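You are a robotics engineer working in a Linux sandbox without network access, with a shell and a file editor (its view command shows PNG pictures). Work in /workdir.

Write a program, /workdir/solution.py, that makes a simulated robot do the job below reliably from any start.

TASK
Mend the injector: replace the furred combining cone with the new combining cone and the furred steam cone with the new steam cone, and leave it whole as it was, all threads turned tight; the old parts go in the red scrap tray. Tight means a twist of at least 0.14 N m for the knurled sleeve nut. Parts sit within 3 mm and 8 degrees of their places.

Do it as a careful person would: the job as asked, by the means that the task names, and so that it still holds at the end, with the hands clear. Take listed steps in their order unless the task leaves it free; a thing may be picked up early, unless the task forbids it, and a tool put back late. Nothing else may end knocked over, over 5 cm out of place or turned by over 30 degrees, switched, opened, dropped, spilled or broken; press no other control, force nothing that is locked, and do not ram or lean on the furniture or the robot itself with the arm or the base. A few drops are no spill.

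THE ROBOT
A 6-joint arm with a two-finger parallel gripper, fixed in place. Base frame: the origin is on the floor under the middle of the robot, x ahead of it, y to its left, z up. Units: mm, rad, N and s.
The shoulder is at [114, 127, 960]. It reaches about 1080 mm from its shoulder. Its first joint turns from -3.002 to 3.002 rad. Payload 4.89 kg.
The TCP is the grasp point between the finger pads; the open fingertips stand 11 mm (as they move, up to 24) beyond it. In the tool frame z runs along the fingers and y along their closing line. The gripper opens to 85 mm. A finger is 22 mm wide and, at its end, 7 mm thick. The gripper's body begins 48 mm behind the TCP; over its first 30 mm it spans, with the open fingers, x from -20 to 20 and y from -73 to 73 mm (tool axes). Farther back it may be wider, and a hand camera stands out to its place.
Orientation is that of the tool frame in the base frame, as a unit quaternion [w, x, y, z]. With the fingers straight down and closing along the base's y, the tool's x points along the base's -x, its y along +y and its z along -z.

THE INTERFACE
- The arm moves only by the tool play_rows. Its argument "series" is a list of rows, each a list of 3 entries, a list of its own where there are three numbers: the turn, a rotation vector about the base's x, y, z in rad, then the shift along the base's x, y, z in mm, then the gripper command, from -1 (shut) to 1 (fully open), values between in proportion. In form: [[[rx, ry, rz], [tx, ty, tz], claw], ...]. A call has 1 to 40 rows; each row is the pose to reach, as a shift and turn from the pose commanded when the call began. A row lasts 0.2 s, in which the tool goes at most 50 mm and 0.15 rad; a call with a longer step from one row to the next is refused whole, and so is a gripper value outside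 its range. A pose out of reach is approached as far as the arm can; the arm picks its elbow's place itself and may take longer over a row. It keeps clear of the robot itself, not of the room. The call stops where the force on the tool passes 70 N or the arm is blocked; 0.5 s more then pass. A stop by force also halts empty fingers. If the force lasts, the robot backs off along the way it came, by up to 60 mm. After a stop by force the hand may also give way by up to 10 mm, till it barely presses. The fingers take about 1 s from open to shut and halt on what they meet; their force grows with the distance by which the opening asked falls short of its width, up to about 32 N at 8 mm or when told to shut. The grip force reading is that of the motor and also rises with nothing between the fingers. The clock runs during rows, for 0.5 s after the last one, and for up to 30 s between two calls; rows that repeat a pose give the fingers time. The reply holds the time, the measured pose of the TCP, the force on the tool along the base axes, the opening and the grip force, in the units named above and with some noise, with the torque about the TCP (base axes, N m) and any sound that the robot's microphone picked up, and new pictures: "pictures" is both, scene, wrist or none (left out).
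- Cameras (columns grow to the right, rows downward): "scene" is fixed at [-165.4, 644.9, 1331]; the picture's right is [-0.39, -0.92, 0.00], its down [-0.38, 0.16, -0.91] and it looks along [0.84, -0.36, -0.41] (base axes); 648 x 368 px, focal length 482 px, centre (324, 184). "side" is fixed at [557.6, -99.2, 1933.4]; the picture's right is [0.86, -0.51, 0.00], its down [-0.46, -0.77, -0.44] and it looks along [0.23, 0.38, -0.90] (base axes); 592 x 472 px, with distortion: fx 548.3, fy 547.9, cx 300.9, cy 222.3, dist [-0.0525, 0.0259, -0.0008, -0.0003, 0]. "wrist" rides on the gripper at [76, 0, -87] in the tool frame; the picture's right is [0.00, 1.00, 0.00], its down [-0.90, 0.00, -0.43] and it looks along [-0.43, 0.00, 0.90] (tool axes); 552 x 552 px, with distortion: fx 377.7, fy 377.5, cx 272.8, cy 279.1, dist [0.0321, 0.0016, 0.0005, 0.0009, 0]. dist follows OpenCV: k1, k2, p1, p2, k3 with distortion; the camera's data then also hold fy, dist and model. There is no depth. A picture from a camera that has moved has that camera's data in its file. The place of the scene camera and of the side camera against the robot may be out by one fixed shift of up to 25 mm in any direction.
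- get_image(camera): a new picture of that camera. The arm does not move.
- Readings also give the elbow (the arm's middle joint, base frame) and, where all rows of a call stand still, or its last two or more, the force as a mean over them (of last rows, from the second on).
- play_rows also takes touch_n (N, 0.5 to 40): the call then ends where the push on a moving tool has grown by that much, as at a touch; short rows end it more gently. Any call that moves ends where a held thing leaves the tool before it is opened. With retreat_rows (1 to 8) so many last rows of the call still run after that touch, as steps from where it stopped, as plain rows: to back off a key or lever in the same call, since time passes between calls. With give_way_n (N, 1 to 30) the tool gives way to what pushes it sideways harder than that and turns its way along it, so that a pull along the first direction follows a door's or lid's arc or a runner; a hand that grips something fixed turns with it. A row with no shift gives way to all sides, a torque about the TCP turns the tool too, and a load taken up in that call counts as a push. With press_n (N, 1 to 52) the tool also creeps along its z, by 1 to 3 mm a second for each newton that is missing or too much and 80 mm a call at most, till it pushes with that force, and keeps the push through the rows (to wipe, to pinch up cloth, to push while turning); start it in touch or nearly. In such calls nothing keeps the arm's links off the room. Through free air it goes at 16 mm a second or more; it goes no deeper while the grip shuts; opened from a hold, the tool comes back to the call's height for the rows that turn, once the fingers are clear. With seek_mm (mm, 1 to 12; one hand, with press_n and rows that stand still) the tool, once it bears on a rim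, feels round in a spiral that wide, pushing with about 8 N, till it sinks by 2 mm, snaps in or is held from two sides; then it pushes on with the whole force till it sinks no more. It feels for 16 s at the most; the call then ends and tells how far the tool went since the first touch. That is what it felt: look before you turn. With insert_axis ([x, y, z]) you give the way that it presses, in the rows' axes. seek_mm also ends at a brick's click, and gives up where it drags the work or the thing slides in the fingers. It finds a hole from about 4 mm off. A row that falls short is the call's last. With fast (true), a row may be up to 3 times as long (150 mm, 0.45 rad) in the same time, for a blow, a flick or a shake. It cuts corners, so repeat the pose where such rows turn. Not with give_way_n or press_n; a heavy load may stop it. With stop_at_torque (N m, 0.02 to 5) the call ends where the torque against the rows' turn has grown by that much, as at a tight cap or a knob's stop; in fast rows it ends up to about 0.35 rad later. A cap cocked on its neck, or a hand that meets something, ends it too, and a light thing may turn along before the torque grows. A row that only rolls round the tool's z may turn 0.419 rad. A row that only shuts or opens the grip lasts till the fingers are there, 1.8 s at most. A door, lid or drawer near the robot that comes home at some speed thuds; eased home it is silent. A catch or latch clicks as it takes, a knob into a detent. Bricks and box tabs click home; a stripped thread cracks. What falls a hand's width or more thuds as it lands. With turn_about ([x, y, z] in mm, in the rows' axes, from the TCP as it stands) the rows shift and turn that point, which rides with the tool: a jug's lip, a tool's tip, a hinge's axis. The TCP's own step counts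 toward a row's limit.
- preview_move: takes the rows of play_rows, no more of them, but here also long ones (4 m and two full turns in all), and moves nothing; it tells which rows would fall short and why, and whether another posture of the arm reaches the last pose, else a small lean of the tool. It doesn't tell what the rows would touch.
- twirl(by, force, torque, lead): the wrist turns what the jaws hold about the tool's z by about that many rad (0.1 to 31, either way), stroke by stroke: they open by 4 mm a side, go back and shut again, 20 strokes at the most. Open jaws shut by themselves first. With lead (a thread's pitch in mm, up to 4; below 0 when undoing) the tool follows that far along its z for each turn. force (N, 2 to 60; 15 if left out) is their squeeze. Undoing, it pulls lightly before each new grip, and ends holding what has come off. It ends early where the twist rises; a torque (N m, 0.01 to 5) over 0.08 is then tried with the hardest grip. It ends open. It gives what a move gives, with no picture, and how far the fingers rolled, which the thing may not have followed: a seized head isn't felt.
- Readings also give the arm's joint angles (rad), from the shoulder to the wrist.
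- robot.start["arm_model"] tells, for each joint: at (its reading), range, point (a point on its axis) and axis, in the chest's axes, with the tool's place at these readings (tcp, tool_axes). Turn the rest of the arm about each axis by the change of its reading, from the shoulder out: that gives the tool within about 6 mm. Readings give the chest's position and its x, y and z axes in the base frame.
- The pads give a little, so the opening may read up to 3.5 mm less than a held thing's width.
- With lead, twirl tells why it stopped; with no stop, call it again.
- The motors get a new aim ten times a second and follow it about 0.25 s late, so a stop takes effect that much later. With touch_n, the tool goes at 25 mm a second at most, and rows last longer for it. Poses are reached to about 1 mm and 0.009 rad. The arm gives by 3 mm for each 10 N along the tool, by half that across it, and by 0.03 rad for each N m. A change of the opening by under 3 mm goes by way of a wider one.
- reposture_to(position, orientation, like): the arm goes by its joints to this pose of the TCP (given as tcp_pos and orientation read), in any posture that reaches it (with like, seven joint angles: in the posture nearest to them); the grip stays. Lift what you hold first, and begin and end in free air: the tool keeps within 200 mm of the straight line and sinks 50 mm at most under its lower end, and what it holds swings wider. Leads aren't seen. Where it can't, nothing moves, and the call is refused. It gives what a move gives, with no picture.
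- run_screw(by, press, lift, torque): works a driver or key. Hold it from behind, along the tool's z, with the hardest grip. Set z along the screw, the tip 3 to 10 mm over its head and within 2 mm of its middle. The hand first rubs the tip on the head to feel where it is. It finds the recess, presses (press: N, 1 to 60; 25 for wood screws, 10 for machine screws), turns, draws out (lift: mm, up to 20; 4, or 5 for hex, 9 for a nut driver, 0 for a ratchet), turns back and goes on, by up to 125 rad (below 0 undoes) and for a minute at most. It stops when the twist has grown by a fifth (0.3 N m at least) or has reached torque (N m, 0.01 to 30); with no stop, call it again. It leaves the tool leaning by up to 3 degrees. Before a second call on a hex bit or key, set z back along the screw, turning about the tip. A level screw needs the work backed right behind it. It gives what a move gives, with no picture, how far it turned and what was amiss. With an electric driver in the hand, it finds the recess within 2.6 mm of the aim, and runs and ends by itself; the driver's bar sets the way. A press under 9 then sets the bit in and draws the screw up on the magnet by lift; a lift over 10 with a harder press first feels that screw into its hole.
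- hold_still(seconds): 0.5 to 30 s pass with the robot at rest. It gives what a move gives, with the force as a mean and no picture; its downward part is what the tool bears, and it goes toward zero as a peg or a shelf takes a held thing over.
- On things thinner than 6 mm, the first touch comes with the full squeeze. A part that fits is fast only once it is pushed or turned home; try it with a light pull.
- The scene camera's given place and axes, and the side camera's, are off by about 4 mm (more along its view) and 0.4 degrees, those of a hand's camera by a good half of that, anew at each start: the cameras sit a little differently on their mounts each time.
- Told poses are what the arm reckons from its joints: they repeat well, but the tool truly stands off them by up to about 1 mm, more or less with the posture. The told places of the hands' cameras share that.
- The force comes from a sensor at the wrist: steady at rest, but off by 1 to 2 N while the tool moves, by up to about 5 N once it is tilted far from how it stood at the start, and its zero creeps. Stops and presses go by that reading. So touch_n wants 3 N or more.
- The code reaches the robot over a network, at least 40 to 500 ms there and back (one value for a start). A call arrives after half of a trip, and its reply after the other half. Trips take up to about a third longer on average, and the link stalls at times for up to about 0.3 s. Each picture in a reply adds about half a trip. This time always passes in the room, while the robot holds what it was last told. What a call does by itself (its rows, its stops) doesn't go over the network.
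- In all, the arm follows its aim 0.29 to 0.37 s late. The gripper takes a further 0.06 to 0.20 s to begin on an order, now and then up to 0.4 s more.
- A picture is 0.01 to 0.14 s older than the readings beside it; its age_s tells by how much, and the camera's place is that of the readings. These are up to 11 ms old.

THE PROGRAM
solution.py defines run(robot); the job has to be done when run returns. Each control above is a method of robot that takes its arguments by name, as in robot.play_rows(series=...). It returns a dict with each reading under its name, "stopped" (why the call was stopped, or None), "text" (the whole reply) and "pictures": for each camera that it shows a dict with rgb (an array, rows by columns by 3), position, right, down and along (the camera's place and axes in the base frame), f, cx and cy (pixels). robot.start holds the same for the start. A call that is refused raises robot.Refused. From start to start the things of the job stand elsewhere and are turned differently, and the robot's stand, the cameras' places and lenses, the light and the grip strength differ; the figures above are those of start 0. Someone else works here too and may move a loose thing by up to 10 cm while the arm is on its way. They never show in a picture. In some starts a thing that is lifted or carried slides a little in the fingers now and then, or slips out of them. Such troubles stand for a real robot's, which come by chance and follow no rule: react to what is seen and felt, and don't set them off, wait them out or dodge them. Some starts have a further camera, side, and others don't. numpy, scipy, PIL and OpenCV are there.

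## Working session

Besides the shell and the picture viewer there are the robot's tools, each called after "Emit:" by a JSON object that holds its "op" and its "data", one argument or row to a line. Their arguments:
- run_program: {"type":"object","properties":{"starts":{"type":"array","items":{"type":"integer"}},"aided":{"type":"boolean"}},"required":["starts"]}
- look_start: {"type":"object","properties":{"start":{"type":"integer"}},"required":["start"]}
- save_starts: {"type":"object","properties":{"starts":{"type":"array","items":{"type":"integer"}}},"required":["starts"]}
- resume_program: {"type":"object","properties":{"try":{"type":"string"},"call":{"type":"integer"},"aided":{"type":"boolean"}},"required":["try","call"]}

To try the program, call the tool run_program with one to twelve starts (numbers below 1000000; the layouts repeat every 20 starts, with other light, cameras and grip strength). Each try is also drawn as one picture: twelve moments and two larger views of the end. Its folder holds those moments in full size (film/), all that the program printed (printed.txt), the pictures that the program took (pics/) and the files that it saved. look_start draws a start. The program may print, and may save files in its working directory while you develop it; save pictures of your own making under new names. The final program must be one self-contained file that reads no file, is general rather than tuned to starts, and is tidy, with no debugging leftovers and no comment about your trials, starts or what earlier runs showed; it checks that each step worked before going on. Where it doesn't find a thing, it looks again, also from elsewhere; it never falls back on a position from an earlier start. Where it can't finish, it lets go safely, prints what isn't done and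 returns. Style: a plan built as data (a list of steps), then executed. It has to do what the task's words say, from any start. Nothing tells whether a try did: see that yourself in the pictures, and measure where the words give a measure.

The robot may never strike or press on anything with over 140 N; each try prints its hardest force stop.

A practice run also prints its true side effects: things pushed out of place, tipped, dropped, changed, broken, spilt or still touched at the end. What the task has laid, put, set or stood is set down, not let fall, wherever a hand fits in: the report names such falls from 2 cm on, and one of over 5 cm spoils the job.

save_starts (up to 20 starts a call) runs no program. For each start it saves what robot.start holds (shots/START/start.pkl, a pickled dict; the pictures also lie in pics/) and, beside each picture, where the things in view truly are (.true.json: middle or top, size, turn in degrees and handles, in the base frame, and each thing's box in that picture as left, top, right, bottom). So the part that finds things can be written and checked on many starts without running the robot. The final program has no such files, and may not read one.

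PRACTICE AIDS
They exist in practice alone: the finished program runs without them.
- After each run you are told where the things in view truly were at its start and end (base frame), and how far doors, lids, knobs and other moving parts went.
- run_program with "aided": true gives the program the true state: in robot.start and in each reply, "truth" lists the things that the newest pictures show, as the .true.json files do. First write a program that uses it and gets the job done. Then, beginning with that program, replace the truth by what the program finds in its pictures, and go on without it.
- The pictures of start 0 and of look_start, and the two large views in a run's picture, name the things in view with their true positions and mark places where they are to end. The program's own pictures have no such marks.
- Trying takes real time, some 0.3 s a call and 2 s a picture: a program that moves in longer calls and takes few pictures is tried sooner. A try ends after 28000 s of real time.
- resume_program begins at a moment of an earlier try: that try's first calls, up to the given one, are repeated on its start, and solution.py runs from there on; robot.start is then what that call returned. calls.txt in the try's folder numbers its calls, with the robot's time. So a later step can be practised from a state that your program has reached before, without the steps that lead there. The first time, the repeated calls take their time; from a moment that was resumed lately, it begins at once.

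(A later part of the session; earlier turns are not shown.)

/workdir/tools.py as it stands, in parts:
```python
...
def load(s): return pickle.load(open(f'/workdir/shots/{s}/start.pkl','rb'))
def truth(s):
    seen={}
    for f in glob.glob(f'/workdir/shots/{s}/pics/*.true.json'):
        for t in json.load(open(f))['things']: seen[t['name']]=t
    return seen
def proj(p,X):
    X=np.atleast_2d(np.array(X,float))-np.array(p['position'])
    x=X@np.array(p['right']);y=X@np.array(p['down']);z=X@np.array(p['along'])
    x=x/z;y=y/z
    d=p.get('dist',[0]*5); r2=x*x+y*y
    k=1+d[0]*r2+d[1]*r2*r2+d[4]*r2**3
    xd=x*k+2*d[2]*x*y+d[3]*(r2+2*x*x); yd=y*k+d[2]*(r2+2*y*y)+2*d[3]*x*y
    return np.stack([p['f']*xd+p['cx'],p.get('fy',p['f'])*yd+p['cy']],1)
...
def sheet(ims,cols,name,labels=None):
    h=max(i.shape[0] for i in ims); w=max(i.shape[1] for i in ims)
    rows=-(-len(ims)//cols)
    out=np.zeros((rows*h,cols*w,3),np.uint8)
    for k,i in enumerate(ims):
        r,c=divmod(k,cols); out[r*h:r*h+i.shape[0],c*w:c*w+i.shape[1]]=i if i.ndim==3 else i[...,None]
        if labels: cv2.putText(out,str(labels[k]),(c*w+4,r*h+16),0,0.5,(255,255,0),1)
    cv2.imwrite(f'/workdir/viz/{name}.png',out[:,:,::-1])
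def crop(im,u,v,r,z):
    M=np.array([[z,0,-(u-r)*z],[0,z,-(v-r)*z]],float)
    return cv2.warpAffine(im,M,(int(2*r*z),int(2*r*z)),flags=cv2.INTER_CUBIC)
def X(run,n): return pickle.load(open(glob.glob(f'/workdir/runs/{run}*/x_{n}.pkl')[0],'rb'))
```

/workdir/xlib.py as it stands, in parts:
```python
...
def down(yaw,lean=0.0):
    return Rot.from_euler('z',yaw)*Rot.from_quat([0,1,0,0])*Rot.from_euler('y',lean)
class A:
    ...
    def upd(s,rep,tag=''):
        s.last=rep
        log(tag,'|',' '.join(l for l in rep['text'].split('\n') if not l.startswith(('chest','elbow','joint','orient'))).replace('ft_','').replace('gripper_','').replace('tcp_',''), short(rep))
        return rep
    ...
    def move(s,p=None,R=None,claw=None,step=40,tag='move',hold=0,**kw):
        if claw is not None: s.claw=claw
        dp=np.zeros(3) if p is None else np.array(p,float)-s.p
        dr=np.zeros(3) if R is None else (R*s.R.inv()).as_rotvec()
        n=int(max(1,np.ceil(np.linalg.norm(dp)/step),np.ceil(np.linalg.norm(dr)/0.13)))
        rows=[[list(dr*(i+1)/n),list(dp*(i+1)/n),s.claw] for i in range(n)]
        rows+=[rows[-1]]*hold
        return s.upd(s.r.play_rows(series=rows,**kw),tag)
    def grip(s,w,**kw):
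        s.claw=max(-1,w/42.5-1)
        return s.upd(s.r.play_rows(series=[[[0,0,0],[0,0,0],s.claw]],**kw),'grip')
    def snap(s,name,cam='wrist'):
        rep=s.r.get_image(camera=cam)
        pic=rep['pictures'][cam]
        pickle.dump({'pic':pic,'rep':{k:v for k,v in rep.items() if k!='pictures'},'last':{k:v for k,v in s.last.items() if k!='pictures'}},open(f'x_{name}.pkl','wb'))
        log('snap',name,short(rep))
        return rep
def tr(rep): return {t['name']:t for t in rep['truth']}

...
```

Emit:
{"op": "resume_program", "data": {
  "try": "002_start0",
  "call": 20,
  "aided": true
}}

```text
start 0: the program ran to its end; ended at 189 s after 22 calls; force stops 0; side effects: none; picture: runs/003_start0/film.png
truly, at the start (base frame, mm): injector body middle [649.0, 509.0, 899.0], turned -5.0 degrees; new combining cone middle [688.0, 314.0, 874.0], turned 82.0 degrees; new steam cone middle [748.0, 408.0, 881.0], turned -176.0 degrees; knurled sleeve nut middle [649.0, 509.0, 951.0], turned -5.0 degrees; red scrap tray top [528.0, 674.0, 864.0], turned 166.0 degrees
truly, at the end (base frame, mm): injector body middle [649.0, 509.0, 899.0], turned -5.0 degrees; new combining cone middle [688.0, 314.0, 874.0], turned 82.0 degrees; new steam cone middle [748.0, 408.0, 881.0], turned -176.0 degrees; knurled sleeve nut middle [736.0, 481.0, 881.0], turned -4.0 degrees; furred combining cone middle [649.0, 509.0, 938.0], turned -5.0 degrees; furred steam cone middle [649.0, 509.0, 956.0], turned -5.0 degrees; red scrap tray top [528.0, 674.0, 864.0], turned 166.0 degrees; cone board middle [778.0, 350.0, 873.0], turned -50.0 degrees; red scrap tray middle [528.0, 674.0, 874.0], turned -14.0 degrees; cross slide handwheel middle [835.0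, 696.0, 998.0], turned to 0.0 degrees (shut 0.0, open 360.0); large carriage handwheel middle [847.0, 731.0, 918.0], turned to -0.0 degrees (shut 0.0, open 360.0); feed lever middle [912.0, 671.0, 930.0], turned to 0.0 degrees (shut 0.0, open 50.0); union nut middle [502.0, 828.0, 888.0], turned -33.0 degrees; whistle valve middle [502.0, 827.0, 875.0], turned -33.0 degrees; whistle valve lever middle [488.0, 836.0, 893.0], turned to -0.0 degrees (shut 0.0, open 12.0); tool post lever middle [882.0, 777.0, 1101.0], turned to 0.0 degrees (shut 0.0, open 90.0)
truly, parts that move: cross slide handwheel turns from 0 (shut) to 360 (open) degrees: 0 at the start, 0 to 0 on the way, 0 at the end; tool post lever turns from 0 (shut) to 90 (open) degrees: 0 at the start, 0 to 0 on the way, 0 at the end; large carriage handwheel turns from 0 (shut) to 360 (open) degrees: -0 at the start, -0 to -0 on the way, -0 at the end; feed lever turns from 0 (shut) to 50 (open) degrees: 0 at the start, 0 to 0 on the way, 0 at the end; top slide slides from -8 (shut) to 30 (open) mm: -0 at the start, -0 to -0 on the way, -0 at the end; small top slide handwheel turns from 0 (shut) to 360 (open) degrees: -0 at the start, -0 to -0 on the way, -0 at the end; cross slide slides from -20 (shut) to 12 (open) mm: 0 at the start, 0 to 0 on the way, 0 at the end; tailstock clamp lever turns from 0 (shut) to 60 (open) degrees: 0 at the start, 0 to 0 on the way, 0 at the end
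```

```bash
cd /workdir; d=$(ls -d runs/* | tail -1); echo $d; cat $d/log.txt | sed 's/\[new[^]]*\][^]]*\]//g'
```

```text
runs/003_start0
twirl | t: 123.0 pos: [648.6, 508.9, 965.7] force: [-0.2, 0.6, -0.1] mean force: [-0.13, 0.42, -0.13] torque: [-0.09, -0.03, -0.01] width: 41.6 grasp_force: 0.0 fingers rolled: -12.008 strokes: 5 
snap t0   [knurled sleeve nut [649.0, 509.0, 954.0] y-53.0 t0] [furred steam cone [649.0, 509.0, 956.0] y-5.0 t0]
twirl | t: 170.9 pos: [649.6, 509.0, 971.8] force: [0.3, -0.2, -1.2] torque: [0.01, 0.06, -0.02] width: 27.2 grasp_force: 31.9 fingers rolled: -9.599 strokes: 4 stopped: it has come off its thread and is still held 
snap t1   [knurled sleeve nut [649.0, 509.0, 960.0] y137.0 t2]
lift | t: 172.2 pos: [649.1, 508.7, 1022.2] force: [-0.2, 0.3, -1.6] torque: [-0.07, -0.02, -0.01] width: 27.2 grasp_force: 31.6 
snap a   [knurled sleeve nut [649.0, 509.0, 1010.0] y137.0 t2] [furred combining cone [649.0, 509.0, 938.0] y-5.0 t0] [furred steam cone [649.0, 509.0, 956.0] y-5.0 t0]
aside | t: 173.6 pos: [579.6, 438.6, 1022.1] force: [0.1, 0.0, -0.8] torque: [-0.02, 0.03, -0.01] width: 27.2 grasp_force: 31.5 
snap b   [knurled sleeve nut [579.0, 439.0, 1010.0] y137.0 t2] [furred combining cone [649.0, 509.0, 938.0] y-5.0 t0] [furred steam cone [649.0, 509.0, 956.0] y-5.0 t0]
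move | t: 178.5 pos: [734.5, 480.3, 1000.4] force: [-0.4, -0.1, -1.5] torque: [0.0, -0.04, -0.01] width: 27.2 grasp_force: 31.9 
snap c   [knurled sleeve nut [735.0, 481.0, 989.0] y-4.0 t2] [furred combining cone [649.0, 509.0, 938.0] y-5.0 t0] [furred steam cone [649.0, 509.0, 956.0] y-5.0 t0]
move | t: 180.0 pos: [735.1, 479.5, 900.1] force: [0.6, -0.1, -0.9] torque: [0.01, 0.11, -0.01] width: 27.2 grasp_force: 31.3 
move | t: 181.9 pos: [735.5, 480.0, 893.3] force: [0.5, 0.0, 0.9] torque: [0.0, 0.1, -0.01] width: 27.2 grasp_force: 31.4 stopped in row 6: the force on the tool changed by as much as was asked; the commanded pose now lies on the row's line, as far along as the tool got 
snap d   [knurled sleeve nut [736.0, 480.0, 881.0] y-4.0 t2]
grip | t: 183.4 pos: [735.5, 480.0, 893.3] force: [0.1, -0.5, 0.6] mean force: [0.21, -0.24, 0.78] torque: [0.06, 0.03, -0.01] width: 44.8 grasp_force: 0.1 
move | t: 184.9 pos: [735.0, 480.1, 1019.5] force: [0.1, 0.3, -0.1] torque: [-0.05, 0.03, -0.02] width: 44.8 grasp_force: 0.1 
snap e   [knurled sleeve nut [736.0, 481.0, 881.0] y-4.0 t0] [furred combining cone [649.0, 509.0, 938.0] y-5.0 t0] [furred steam cone [649.0, 509.0, 956.0] y-5.0 t0]
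move | t: 186.6 pos: [647.9, 508.9, 1020.4] force: [0.1, -0.3, 0.3] torque: [0.04, 0.03, 0.0] width: 44.8 grasp_force: 0.0 
snap f   [knurled sleeve nut [736.0, 481.0, 881.0] y-4.0 t0] [furred combining cone [649.0, 509.0, 938.0] y-5.0 t0] [furred steam cone [649.0, 509.0, 956.0] y-5.0 t0]
move | t: 187.9 pos: [649.4, 509.2, 964.7] force: [-0.1, -0.3, 0.7] torque: [0.03, 0.01, 0.0] width: 44.8 grasp_force: 0.0 
snap g   [knurled sleeve nut [736.0, 481.0, 881.0] y-4.0 t0] [furred combining cone [649.0, 509.0, 938.0] y-5.0 t0] [furred steam cone [649.0, 509.0, 956.0] y-5.0 t0]
move | t: 189.0 pos: [649.4, 509.3, 965.1] force: [-0.3, 0.1, 0.4] torque: [-0.03, -0.03, -0.01] width: 44.8 grasp_force: 0.1 
```

```bash
cd /workdir; python3 -c "
from tools import *
ims=[]
for n,P in [('t1',None),('a',None),('b',None),('e',[735,480,890]),('f',[649,509,950]),('g',[649,509,945])]:
    p=X('003',n)['pic']
    if P is None: ims.append(p['rgb'])
    else:
        u,v=proj(p,P)[0]; ims.append(crop(p['rgb'],u,v,92,3))
sheet(ims,3,'s')"
```

```text
(no output)
```

View /workdir/viz/s.png

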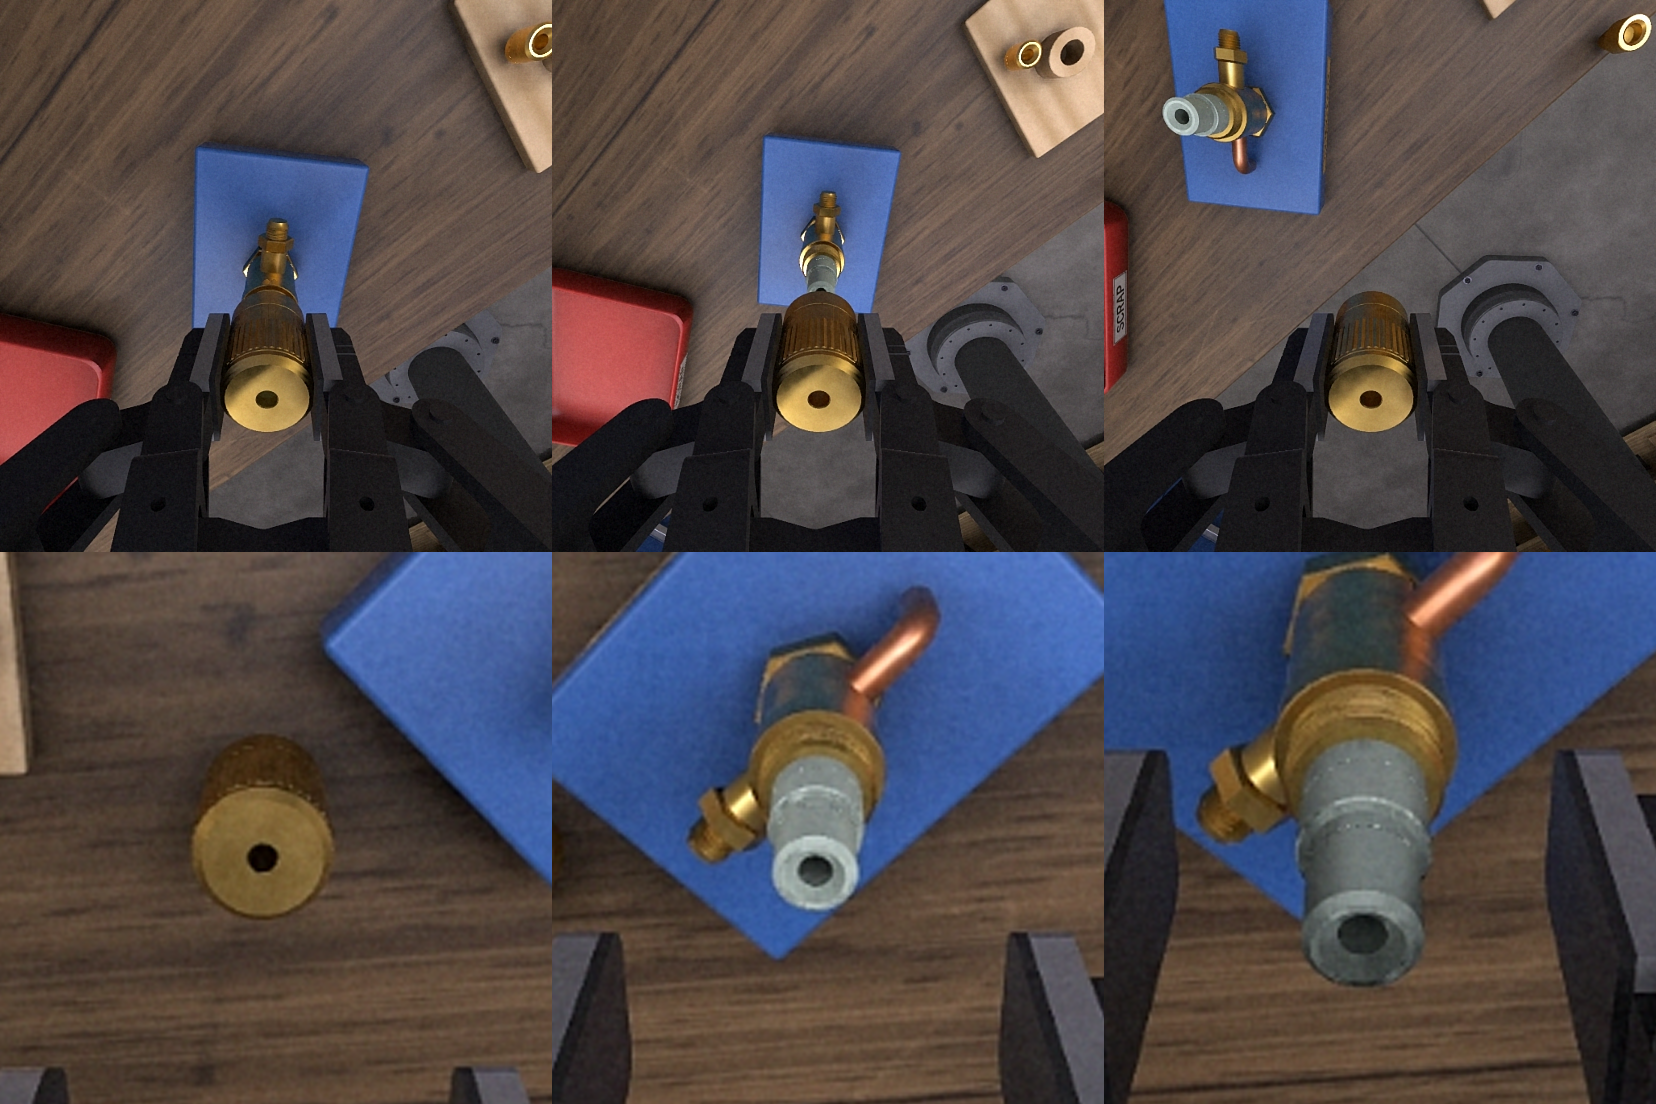

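```bash
cd /workdir; tail -3 runs/003_start0/calls.txt; cat > body.py <<'E'
def run(robot):
    a=A(robot)
    a.last=robot.hold_still(seconds=0.5); a.claw=0.05
    Y=down(0.7)
    a.move([649,509,978],Y); a.move([649,509,978],Y)
    a.grip(22); a.snap('s0')
    a.grip(0); a.snap('s1')
    a.move([649,509,995],step=5); a.move([649,509,1030]); a.snap('s2')
    a.move([500,680,1000]); a.move([500,680,905]); a.move([500,680,885],touch_n=3,step=2); a.snap('s3')
    a.grip(24); a.move([500,680,1020]); 
    a.move([649,509,1010],Y); a.snap('c0')
    a.move([649,509,965],Y); a.move([649,509,965],Y); a.snap('c1')
    a.grip(0); a.snap('c2')
    a.move([649,509,985],step=5); a.move([649,509,1030]); a.snap('c3')
    a.move([555,665,1000]); a.move([555,665,910]); a.move([555,665,885],touch_n=3,step=2); a.snap('c4')
    a.grip(28); a.move([555,665,950]); a.snap('c5'); a.move([555,665,1020])
    a.move([649,509,1000],Y); a.snap('b0')
    a.move([649,509,965],Y); a.snap('b1')
    a.move([649,509,1000],Y)
    a.move([688,314,1000],Y); a.move([688,314,930],Y); a.snap('n0'); a.move([688,314,901],Y); a.snap('n1')
    a.grip(0); a.snap('n2')
    a.move([688,314,1000],Y); a.snap('n3')
    a.move([649,509,1000],Y); a.move([649,509,985],Y); a.snap('n4')
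E
cat xlib.py body.py > solution.py
```

```text
40 187.9 s play_rows
41 188.0 s get_image
42 189.0 s play_rows
```

Emit:
{"op": "resume_program", "data": {
  "try": "003_start0",
  "call": 42,
  "aided": true
}}

```text
start 0: the program ran to its end; ended at 240 s after 51 calls; force stops 0; side effects: ij combining is still touched; picture: runs/004_start0/film.png
truly, at the start (base frame, mm): injector body middle [649.0, 509.0, 899.0], turned -5.0 degrees; new combining cone middle [688.0, 314.0, 874.0], turned 82.0 degrees; new steam cone middle [748.0, 408.0, 881.0], turned -176.0 degrees; knurled sleeve nut middle [649.0, 509.0, 951.0], turned -5.0 degrees; red scrap tray top [528.0, 674.0, 864.0], turned 166.0 degrees
truly, at the end (base frame, mm): injector body middle [649.0, 509.0, 899.0], turned -5.0 degrees; new combining cone middle [649.0, 509.0, 958.0], turned 83.0 degrees; new steam cone middle [748.0, 408.0, 881.0], turned -176.0 degrees; knurled sleeve nut middle [736.0, 481.0, 881.0], turned -4.0 degrees; furred combining cone middle [555.0, 664.0, 878.0], turned -5.0 degrees; furred steam cone middle [500.0, 680.0, 875.0], turned -5.0 degrees; red scrap tray top [528.0, 674.0, 864.0], turned 166.0 degrees; red scrap tray middle [528.0, 674.0, 874.0], turned -14.0 degrees; cone board middle [778.0, 350.0, 873.0], turned -50.0 degrees; cross slide handwheel middle [835.0, 696.0, 998.0], turned to 0.0 degrees (shut 0.0, open 360.0); large carriage handwheel middle [847.0, 731.0, 918.0], turned to -0.0 degrees (shut 0.0, open 360.0); feed lever middle [912.0, 671.0, 930.0], turned to 0.0 degrees (shut 0.0, open 50.0); union nut middle [502.0, 828.0, 888.0], turned -33.0 degrees; whistle valve middle [502.0, 827.0, 875.0], turned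 -33.0 degrees; tool post lever middle [882.0, 777.0, 1101.0], turned to 0.0 degrees (shut 0.0, open 90.0); whistle valve lever middle [488.0, 836.0, 893.0], turned to -0.0 degrees (shut 0.0, open 12.0)
truly, parts that move: cross slide handwheel turns from 0 (shut) to 360 (open) degrees: 0 at the start, 0 to 0 on the way, 0 at the end; large carriage handwheel turns from 0 (shut) to 360 (open) degrees: -0 at the start, -0 to -0 on the way, -0 at the end; feed lever turns from 0 (shut) to 50 (open) degrees: 0 at the start, 0 to 0 on the way, 0 at the end; whistle valve lever turns from 0 (shut) to 12 (open) degrees: -0 at the start, -0 to -0 on the way, -0 at the end; tool post lever turns from 0 (shut) to 90 (open) degrees: 0 at the start, 0 to 0 on the way, 0 at the end; top slide slides from -8 (shut) to 30 (open) mm: -0 at the start, -0 to -0 on the way, -0 at the end; small top slide handwheel turns from 0 (shut) to 360 (open) degrees: -0 at the start, -0 to -0 on the way, -0 at the end; cross slide slides from -20 (shut) to 12 (open) mm: 0 at the start, 0 to 0 on the way, 0 at the end
```

```bash
cd /workdir; d=$(ls -d runs/* | tail -1); echo $d; cat $d/log.txt | sed 's/\[knurled[^]]*\][^]]*\]//g; s/torque: [^]]*\]//; s/mean force: [^]]*\]//' | grep -v '^move.*[0-9] $'
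```

```text
runs/004_start0
grip | t: 193.3 pos: [649.2, 508.5, 978.2] force: [-0.1, 0.3, 0.0]   width: 22.0 grasp_force: 0.0 
snap s0 [new combining cone [688.0, 314.0, 874.0] y82.0 t0] [new steam cone [748.0, 408.0, 881.0] y-176.0 t0]  [furred combining cone [649.0, 509.0, 938.0] y-5.0 t0] [furred steam cone [649.0, 509.0, 956.0] y-5.0 t0]
grip | t: 194.7 pos: [649.2, 508.5, 978.1] force: [0.1, 0.4, 0.0]   width: 12.3 grasp_force: 31.7 
snap s1 [new combining cone [688.0, 314.0, 874.0] y82.0 t0] [new steam cone [748.0, 408.0, 881.0] y-176.0 t0]  [furred combining cone [649.0, 509.0, 938.0] y-5.0 t0] [furred steam cone [649.0, 508.0, 956.0] y-5.0 t1]
snap s2 [new combining cone [688.0, 314.0, 874.0] y82.0 t0] [new steam cone [748.0, 408.0, 881.0] y-176.0 t0]  [furred combining cone [649.0, 509.0, 938.0] y-5.0 t0] [furred steam cone [648.0, 509.0, 1008.0] y-5.0 t1]
move | t: 203.0 pos: [500.0, 680.5, 896.9] force: [-0.1, 0.0, 1.0]  width: 12.3 grasp_force: 31.6 stopped in row 7: the force on the tool changed by as much as was asked; the commanded pose now lies on the row's line, as far along as the tool got 
snap s3 [new combining cone [688.0, 314.0, 874.0] y82.0 t0] [new steam cone [748.0, 408.0, 881.0] y-176.0 t0]  [furred steam cone [500.0, 680.0, 875.0] y-5.0 t1]
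grip | t: 204.5 pos: [500.0, 680.5, 896.9] force: [-0.1, 0.0, 0.3]   width: 24.3 grasp_force: 0.1 
snap c0 [new combining cone [688.0, 314.0, 874.0] y82.0 t0] [new steam cone [748.0, 408.0, 881.0] y-176.0 t0]  [furred combining cone [649.0, 509.0, 938.0] y-5.0 t0]
snap c1 [new combining cone [688.0, 314.0, 874.0] y82.0 t0] [new steam cone [748.0, 408.0, 881.0] y-176.0 t0]  [furred combining cone [649.0, 509.0, 938.0] y-5.0 t0]
grip | t: 211.7 pos: [649.1, 509.0, 964.8] force: [-0.1, -0.1, 0.6]   width: 15.2 grasp_force: 31.6 
snap c2 [new combining cone [688.0, 314.0, 874.0] y82.0 t0] [new steam cone [748.0, 408.0, 881.0] y-176.0 t0]  [furred combining cone [649.0, 509.0, 938.0] y-5.0 t0]
snap c3 [new combining cone [688.0, 314.0, 874.0] y82.0 t0] [new steam cone [748.0, 408.0, 881.0] y-176.0 t0]  [furred combining cone [649.0, 509.0, 1003.0] y-5.0 t0]
move | t: 219.6 pos: [554.8, 664.6, 904.6] force: [0.2, -0.1, 1.1]  width: 15.2 grasp_force: 31.7 stopped in row 6: the force on the tool changed by as much as was asked; the commanded pose now lies on the row's line, as far along as the tool got 
snap c4 [new combining cone [688.0, 314.0, 874.0] y82.0 t0] [new steam cone [748.0, 408.0, 881.0] y-176.0 t0]  [furred combining cone [555.0, 664.0, 878.0] y-5.0 t0] [furred steam cone [500.0, 680.0, 875.0] y-5.0 t0]
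grip | t: 221.1 pos: [554.8, 664.6, 904.6] force: [0.0, 0.2, 1.0]   width: 27.9 grasp_force: 0.0 
snap c5 [new combining cone [688.0, 314.0, 874.0] y82.0 t0] [new steam cone [748.0, 408.0, 881.0] y-176.0 t0]  [furred combining cone [555.0, 664.0, 878.0] y-5.0 t0] [furred steam cone [500.0, 680.0, 875.0] y-5.0 t0]
snap b0 [new combining cone [688.0, 314.0, 874.0] y82.0 t0] [new steam cone [748.0, 408.0, 881.0] y-176.0 t0]  [furred combining cone [555.0, 664.0, 878.0] y-5.0 t0]
snap b1 [new combining cone [688.0, 314.0, 874.0] y82.0 t0] [new steam cone [748.0, 408.0, 881.0] y-176.0 t0] 
snap n0 [new combining cone [688.0, 314.0, 874.0] y82.0 t0] [new steam cone [748.0, 408.0, 881.0] y-176.0 t0] 
snap n1 [new combining cone [688.0, 314.0, 874.0] y82.0 t0] [new steam cone [748.0, 408.0, 881.0] y-176.0 t0] 
grip | t: 233.4 pos: [687.7, 313.6, 900.9] force: [-0.1, 0.3, 1.1]   width: 15.2 grasp_force: 31.7 
snap n2 [new combining cone [688.0, 314.0, 874.0] y82.0 t0] [new steam cone [748.0, 408.0, 881.0] y-176.0 t0] 
snap n3 [new combining cone [688.0, 314.0, 974.0] y83.0 t0] [new steam cone [748.0, 408.0, 881.0] y-176.0 t0] 
snap n4 [new combining cone [649.0, 509.0, 958.0] y83.0 t0] [new steam cone [748.0, 408.0, 881.0] y-176.0 t0] 
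```

```bash
cd /workdir; python3 -c "
from tools import *
ims=[];L=[]
for n,P,r in [('s1',[649,509,955],70),('s2',[649,509,1005],70),('c0',[649,509,945],50),('c3',[649,509,1000],70),('c5',[555,665,880],70),('b0',[649,509,935],50),('b1',[649,509,935],70),('n0',[688,314,876],50),('n1',[688,314,876],50),('n2',[688,314,876],70),('n3',[688,314,976],70),('n4',[649,509,952],70)]:
    p=X('004',n)['pic']
    u,v=proj(p,P)[0]; ims.append(crop(p['rgb'],u,v,r,175/r)); L.append(n)
sheet(ims,4,'s',L)"
```

```text
(no output)
```

View /workdir/viz/s.png

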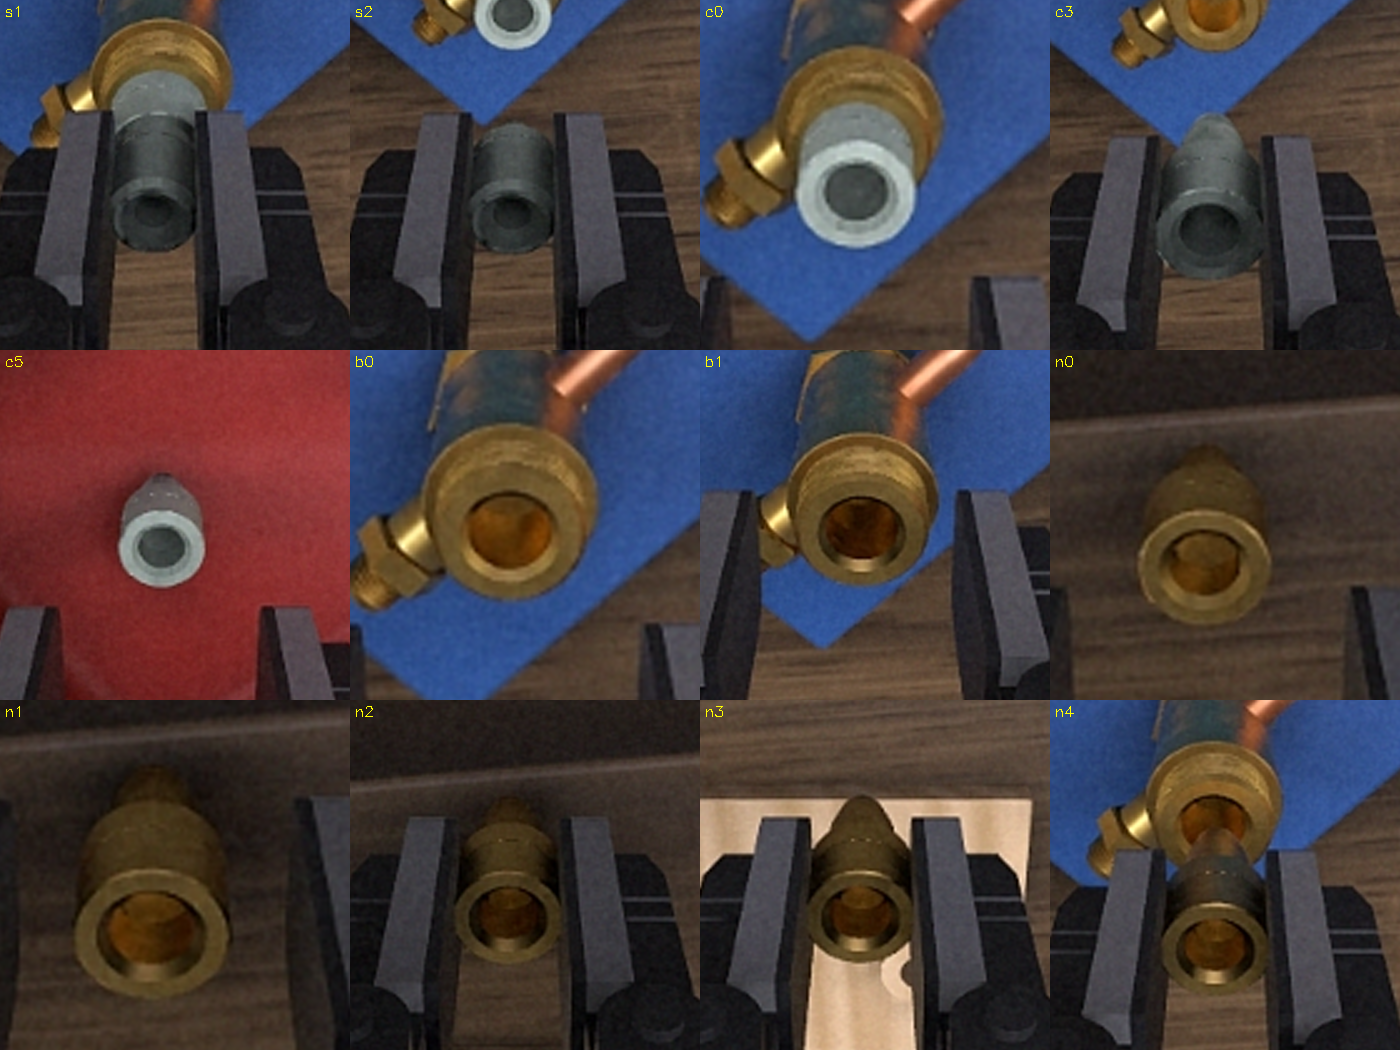

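```bash
cd /workdir; tail -1 runs/004_start0/calls.txt; cat > body.py <<'E'
def run(robot):
    a=A(robot)
    a.last=robot.hold_still(seconds=0.5); a.claw=-1
    Y=down(0.7)
    a.move([650.2,510.0,985],Y)
    a.move([650.2,510.0,962],Y,touch_n=5,step=1.5,tag='ins'); a.snap('i0')
    a.upd(robot.play_rows(series=[[[0,0,0],[0,0,0],-1]]*6,press_n=8),'press'); a.snap('i1')
    a.grip(25); a.move([649,509,1000],Y); a.snap('i2')
    a.move([748,408,1000],Y); a.move([748,408,930],Y); a.snap('m0'); a.move([748,408,903],Y); a.snap('m1')
    a.grip(0); a.snap('m2')
    a.move([748,408,1000],Y); a.move([649,509,1000],Y);a.move([650.2,510,990],Y); a.snap('m3')
    a.move([650.2,510.0,974],Y,touch_n=5,step=1.5,tag='ins'); a.snap('j0')
    a.upd(robot.play_rows(series=[[[0,0,0],[0,0,0],-1]]*6,press_n=8),'press'); a.snap('j1')
    a.grip(25); a.move([649,509,1020],Y); a.snap('j2')
    a.grip(45); a.move([736,481,1020],Y); a.move([736,481,897],Y); a.grip(0); a.snap('k0')
    a.move([736,481,1030],Y); a.move([649,509,1030],Y); a.move([650,509.5,1010],Y); a.snap('k1')
    a.move([650,509.5,980],Y,touch_n=5,step=4,tag='nut')
    a.move([650,509.5,965],Y,touch_n=5,step=1.5,tag='nut'); a.snap('k2')
    a.upd(robot.play_rows(series=[[[0,0,0],[0,0,0],-1]]*6,press_n=6),'press'); a.snap('k3')
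    for i in range(4):
        rep=a.upd(robot.twirl(by=12,force=20,lead=1.0,torque=0.22),'twirl')
        a.snap(f't{i}')
        if rep['stopped']: break
    a.grip(0)
    for i in range(3):
        a.upd(robot.play_rows(series=[[[0,0,-0.01*(k+1)],[0,0,0],-1] for k in range(30)],stop_at_torque=0.2),'tq'); a.upd(robot.hold_still(seconds=0.5),'hold'); a.snap(f'u{i}')
        a.grip(40); a.grip(0)
    a.grip(45); a.move(a.p+[0,0,80])
E
cat xlib.py body.py > solution.py
```

```text
93 239.5 s get_image
```

Emit:
{"op": "resume_program", "data": {
  "try": "004_start0",
  "call": 93,
  "aided": true
}}

```text
start 0: the program ran to its end; ended at 421 s after 65 calls; force stops 0; side effects: none; picture: runs/005_start0/film.png
truly, at the start (base frame, mm): injector body middle [649.0, 509.0, 899.0], turned -5.0 degrees; new combining cone middle [688.0, 314.0, 874.0], turned 82.0 degrees; new steam cone middle [748.0, 408.0, 881.0], turned -176.0 degrees; knurled sleeve nut middle [649.0, 509.0, 951.0], turned -5.0 degrees; red scrap tray top [528.0, 674.0, 864.0], turned 166.0 degrees
truly, at the end (base frame, mm): injector body middle [649.0, 509.0, 899.0], turned -6.0 degrees; new combining cone middle [649.0, 509.0, 938.0], turned 82.0 degrees; new steam cone middle [649.0, 509.0, 956.0], turned -165.0 degrees; knurled sleeve nut middle [649.0, 509.0, 951.0], turned -9.0 degrees; furred combining cone middle [555.0, 664.0, 878.0], turned -5.0 degrees; furred steam cone middle [500.0, 680.0, 875.0], turned -5.0 degrees; red scrap tray top [528.0, 674.0, 864.0], turned 166.0 degrees; cross slide handwheel middle [835.0, 696.0, 998.0], turned to 0.0 degrees (shut 0.0, open 360.0); red scrap tray middle [528.0, 674.0, 874.0], turned -14.0 degrees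; cone board middle [778.0, 350.0, 873.0], turned -50.0 degrees; large carriage handwheel middle [847.0, 731.0, 918.0], turned to -0.0 degrees (shut 0.0, open 360.0); feed lever middle [912.0, 671.0, 930.0], turned to 0.0 degrees (shut 0.0, open 50.0); tool post lever middle [882.0, 777.0, 1101.0], turned to 0.0 degrees (shut 0.0, open 90.0); top slide middle [912.0, 781.0, 1038.0], slid to -0.0 (shut -8.0, open 30.0); union nut middle [502.0, 828.0, 888.0], turned -33.0 degrees; swarf-covered tool holder middle [878.0, 835.0, 1072.0], turned -45.0 degrees
truly, parts that move: cross slide handwheel turns from 0 (shut) to 360 (open) degrees: 0 at the start, 0 to 0 on the way, 0 at the end; large carriage handwheel turns from 0 (shut) to 360 (open) degrees: -0 at the start, -0 to -0 on the way, -0 at the end; feed lever turns from 0 (shut) to 50 (open) degrees: 0 at the start, 0 to 0 on the way, 0 at the end; whistle valve lever turns from 0 (shut) to 12 (open) degrees: -0 at the start, -0 to -0 on the way, -0 at the end; tool post lever turns from 0 (shut) to 90 (open) degrees: 0 at the start, 0 to 0 on the way, 0 at the end; top slide slides from -8 (shut) to 30 (open) mm: -0 at the start, -0 to -0 on the way, -0 at the end; direction switch turns from -45 (shut) to 45 (open) degrees: 45 at the start, 45 to 45 on the way, 45 at the end; red stop button slides from 0 (shut) to 5 (open) mm: -0 at the start, -0 to -0 on the way, -0 at the end
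```

```bash
cd /workdir; d=$(ls -d runs/* | tail -1); echo $d; cat $d/log.txt | sed 's/\[furred[^]]*\][^]]*\]//g; s/mean force: [^]]*\]//; s/new combining cone/C/; s/new steam cone/S/; s/knurled sleeve nut/N/; s/\.0,/,/g; s/; the commanded pose now.*//' | grep -v '^move.*[0-9] $' | grep -v ^grip
```

```text
runs/005_start0
ins | t: 244.5 pos: [648.9, 509.4, 973.3] force: [-0.4, -0.8, 0.5] torque: [-0.01, 0.01, -0.02] width: 15.2 grasp_force: 31.7 stopped in row 11: the force on the tool changed by as much as was asked
snap i0 [C [649, 509, 946.0] y82.0 t0] [S [748, 408, 881.0] y-176.0 t0] [N [736, 481, 881.0] y-4.0 t0]  
press | t: 246.5 pos: [649.2, 509.4, 965.1] force: [-3.6, -2.1, 1.9]  torque: [-0.08, 0.13, -0.02] width: 15.2 grasp_force: 31.8 
snap i1 [C [649, 509, 938.0] y82.0 t0] [S [748, 408, 881.0] y-176.0 t0] [N [736, 481, 881.0] y-4.0 t0]  
snap i2 [C [649, 509, 938.0] y82.0 t0] [S [748, 408, 881.0] y-176.0 t0] [N [736, 481, 881.0] y-4.0 t0]  
snap m0 [C [649, 509, 938.0] y82.0 t0] [S [748, 408, 881.0] y-176.0 t0] [N [736, 481, 881.0] y-4.0 t0]  
snap m1 [C [649, 509, 938.0] y82.0 t0] [S [748, 408, 881.0] y-176.0 t0] [N [736, 481, 881.0] y-4.0 t0]  
snap m2 [C [649, 509, 938.0] y82.0 t0] [S [749, 407, 881.0] y-172.0 t10] [N [736, 481, 881.0] y-4.0 t0]  
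snap m3 [C [649, 509, 938.0] y82.0 t0] [S [650, 510, 960.0] y-166.0 t4] [N [736, 481, 881.0] y-4.0 t0]  
ins | t: 262.7 pos: [650.4, 509.6, 985.3] force: [-0.3, -0.1, 1.1] torque: [0.04, -0.03, 0.01] width: 11.6 grasp_force: 31.6 stopped in row 6: the force on the tool changed by as much as was asked
snap j0 [C [649, 509, 938.0] y82.0 t0] [S [650, 509, 956.0] y-165.0 t3] [N [736, 481, 881.0] y-4.0 t0]  
press | t: 264.8 pos: [650.4, 509.6, 985.0] force: [-0.7, -0.3, 7.4]  torque: [-0.02, 0.04, -0.01] width: 11.6 grasp_force: 31.6 
snap j1 [C [649, 509, 938.0] y83.0 t1] [S [650, 509, 956.0] y-165.0 t1] [N [736, 481, 881.0] y-4.0 t0]  
snap j2 [C [649, 509, 938.0] y83.0 t0] [S [649, 509, 956.0] y-165.0 t0] [N [736, 481, 881.0] y-4.0 t0]  
snap k0 [C [649, 509, 938.0] y83.0 t0] [S [649, 509, 956.0] y-165.0 t0] [N [736, 481, 881.0] y-4.0 t0]  
snap k1 [C [649, 509, 938.0] y83.0 t0] [S [649, 509, 956.0] y-165.0 t0] [N [650, 510, 994.0] y-4.0 t0]  
nut | t: 279.6 pos: [650.1, 510, 979.1] force: [0.6, 0, -0.6] torque: [0.01, 0.09, 0.01] width: 27.2 grasp_force: 31.9 
nut | t: 281.5 pos: [649.9, 509.2, 974.9] force: [-0.1, 0.6, 0.5] torque: [-0.06, 0.06, 0.01] width: 27.2 grasp_force: 31.9 stopped in row 6: the force on the tool changed by as much as was asked
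snap k2 [C [649, 509, 938.0] y83.0 t0] [S [649, 509, 956.0] y-164.0 t0] [N [650, 509, 959.0] y-4.0 t0]  
press | t: 283.6 pos: [649.7, 509.2, 974.7] force: [-1.3, 0, 4.8]  torque: [-0.02, 0.03, 0.0] width: 27.2 grasp_force: 31.7 
snap k3 [C [649, 509, 938.0] y83.0 t0] [S [649, 509, 956.0] y-164.0 t0] [N [650, 509, 958.0] y-4.0 t0]  
twirl | t: 326.2 pos: [648.3, 508.8, 969.8] force: [0.6, 0.6, 0.5]  torque: [-0.08, 0.1, 0.0] width: 42.0 grasp_force: 0.2 fingers rolled: 12.008 strokes: 5 
snap t0 [C [649, 509, 938.0] y83.0 t0] [S [649, 509, 956.0] y-164.0 t0] [N [649, 509, 953.0] y28.0 t0]  
twirl | t: 377.8 pos: [648.6, 508.7, 968.3] force: [0.6, 0, 0.4]  torque: [-0.02, 0.09, -0.02] width: 42.0 grasp_force: 0.1 fingers rolled: 12.008 strokes: 5 
snap t1 [C [649, 509, 938.0] y83.0 t0] [S [649, 509, 956.0] y-164.0 t0] [N [649, 509, 951.0] y59.0 t0]  
twirl | t: 401.2 pos: [648.3, 508.6, 968.1] force: [0.7, 0, 0.4]  torque: [-0.01, 0.11, -0.01] width: 42.0 grasp_force: 0.1 fingers rolled: 1.117 strokes: 3 stopped: the twist at the wrist rose to the torque asked for 
snap t2 [C [649, 509, 938.0] y82.0 t0] [S [649, 509, 956.0] y-165.0 t0] [N [649, 509, 951.0] y-7.0 t0]  
tq | t: 404.0 pos: [648.3, 508.6, 968.1] force: [0.5, 0.3, 0.8] torque: [-0.06, 0.08, -0.15] width: 27.2 grasp_force: 31.8 stopped in row 3: the torque grew by the amount asked; the commanded pose is now the measured one 
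hold | t: 405.1 pos: [648.3, 508.6, 968.1] force: [0.8, 0, 0.6]  torque: [-0.03, 0.15, -0.16] width: 27.2 grasp_force: 32.2 
snap u0 [C [649, 509, 938.0] y82.0 t0] [S [649, 509, 956.0] y-165.0 t0] [N [649, 509, 951.0] y-7.0 t0]  
tq | t: 409.0 pos: [648.3, 508.6, 968.1] force: [1, 0.2, 0.5] torque: [-0.05, 0.18, -0.17] width: 27.2 grasp_force: 31.3 stopped in row 3: the torque grew by the amount asked; the commanded pose is now the measured one 
hold | t: 410.2 pos: [648.3, 508.6, 968.1] force: [0.7, 0.5, 0.4]  torque: [-0.08, 0.12, -0.18] width: 27.2 grasp_force: 31.9 
snap u1 [C [649, 509, 938.0] y82.0 t0] [S [649, 509, 956.0] y-165.0 t0] [N [649, 509, 951.0] y-8.0 t0]  
tq | t: 414.7 pos: [648.3, 508.6, 968.2] force: [0.6, 0.2, 0.4] torque: [-0.05, 0.11, -0.25] width: 27.2 grasp_force: 31.3 stopped in row 3: the torque grew by the amount asked; the commanded pose is now the measured one 
hold | t: 415.8 pos: [648.3, 508.5, 968.2] force: [0.5, 0.1, 0.5]  torque: [-0.03, 0.12, -0.26] width: 27.2 grasp_force: 31.5 
snap u2 [C [649, 509, 938.0] y82.0 t0] [S [649, 509, 956.0] y-165.0 t0] [N [649, 509, 951.0] y-9.0 t0]  
```

```bash
cd /workdir; cat >> tools.py <<'E'
def ray(p,uv):
    K=np.array([[p['f'],0,p['cx']],[0,p.get('fy',p['f']),p['cy']],[0,0,1.]])
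    n=cv2.undistortPoints(np.array(uv,float).reshape(-1,1,2),K,np.array(p.get('dist',[0.]*5),float)).reshape(-1,2)
    d=n[:,:1]*np.array(p['right'])+n[:,1:]*np.array(p['down'])+np.array(p['along'])
    return d/np.linalg.norm(d,axis=1,keepdims=True)
def tri(obs):
    A=np.zeros((3,3));b=np.zeros(3)
    for p,uv in obs:
        d=ray(p,uv)[0];M=np.eye(3)-np.outer(d,d);A+=M;b+=M@np.array(p['position'])
    return np.linalg.solve(A,b)
def onz(p,uv,z):
    d=ray(p,uv);o=np.array(p['position']);return o+d*((z-o[2])/d[:,2:])
E
python3 -c "
from tools import *
P=load(0)['pictures']
for a,b in [((362,125),(258,52)),((328,256),(318,168)),((528,323),(382,122))]:
    print(tri([(P['side'],a),(P['scene'],b)]).round())
for s in range(20):
    t=truth(s); 
    d=load(s); print(s,np.round(d['joint angles'],2),d['chest position'], d['arm_model']['point'][1], list(t))
" | cut -c1-150 | head -8
python3 -c "
from tools import *
import cv2
sheet([cv2.imread('runs/005_start0/film/'+f)[:,:,::-1] for f in sorted(__import__('os').listdir('runs/005_start0/film'))[3:9:3]],2,'s')"
```

```text
[ 943.  337. 1149.]
[826. 240. 889.]
[1086.  -82.  891.]
0 [-0.41 -0.06  0.    1.52  1.46  1.57 -0.41] [-0.1, -0.0, 960.1] [114.5, 126.8, 0.0] ['injector body', 'new combining cone', 'new steam cone', 'knurl
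1 [ 0.36 -0.16  0.    1.74  1.57  1.57  0.36] [-0.1, -0.1, 959.9] [11.4, 129.2, 0.0] ['injector body', 'new combining cone', 'new steam cone', 'knurle
2 [ 0.31 -0.07  0.    1.66  1.59  1.57  0.31] [0.0, -0.2, 960.0] [18.1, 131.5, 0.0] ['injector body', 'new combining cone', 'new steam cone', 'knurled
3 [0.91 0.04 0.   1.52 1.57 1.57 0.91] [0.2, 0.0, 960.0] [-49.2, 84.4, 0.0] ['injector body', 'new combining cone', 'new steam cone', 'knurled sleeve 
4 [ 0.74 -0.15  0.    1.51  1.36  1.57  0.74] [0.2, 0.1, 960.1] [-32.9, 102.1, 0.0] ['injector body', 'new combining cone', 'new steam cone', 'knurled
```

View /workdir/viz/s.png

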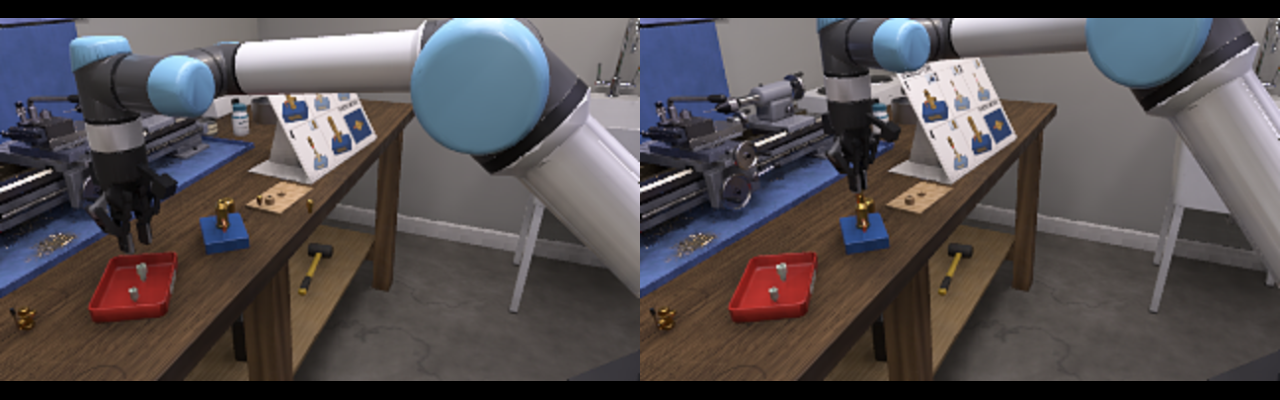

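```bash
cd /workdir; cat > body.py <<'E'
def run(robot):
    a=A(robot)
    T=tr(robot.start)
    pickle.dump(T,open('truth.pkl','wb'))
    nut=np.array(T['knurled sleeve nut']['centre']); cc=np.array(T['new combining cone']['centre']); sc=np.array(T['new steam cone']['centre'])
    yaw=np.arctan2(nut[1],nut[0]); u=np.array([np.cos(yaw),np.sin(yaw),0]); t=np.array([u[1],-u[0],0]); Z=np.array([0,0,1.])
    n0=nut*[1,1,0]
    a.move(a.p*[1,1,0]+1200*Z,step=50)
    for i,(tt,aa) in enumerate([(-130,-110),(-60,-20),(30,-110),(110,-20),(190,-110),(260,-20)]):
        a.move(n0+tt*t+aa*u+1200*Z,down(yaw),step=50); a.snap(f's{i}')
    a.move(n0+1200*Z,down(yaw),step=50)
    for i,(dy,h,off) in enumerate([(0,130,0),(0,40,0),(-1.5,40,0),(-1.5,110,0),(1.5,110,0),(1.5,40,0),(0,60,1)]):
        a.move(n0+(972+h)*Z+off*40*t,down(yaw+dy),step=50); a.snap(f'k{i}')
    tb=np.array([1,-1,0])/2**.5
    for nm,c in (('c',cc),('m',sc)):
        for i,(y,o) in enumerate([(45,90),(0,70),(-45,50)] if nm=='c' else [(-45,50),(0,70),(45,90)]):
            a.move(c*[1,1,0]-o*tb+1015*Z,down(np.radians(y)),step=50); a.snap(f'{nm}{i}')
E
cat xlib.py body.py > solution.py
```

```text
(no output)
```

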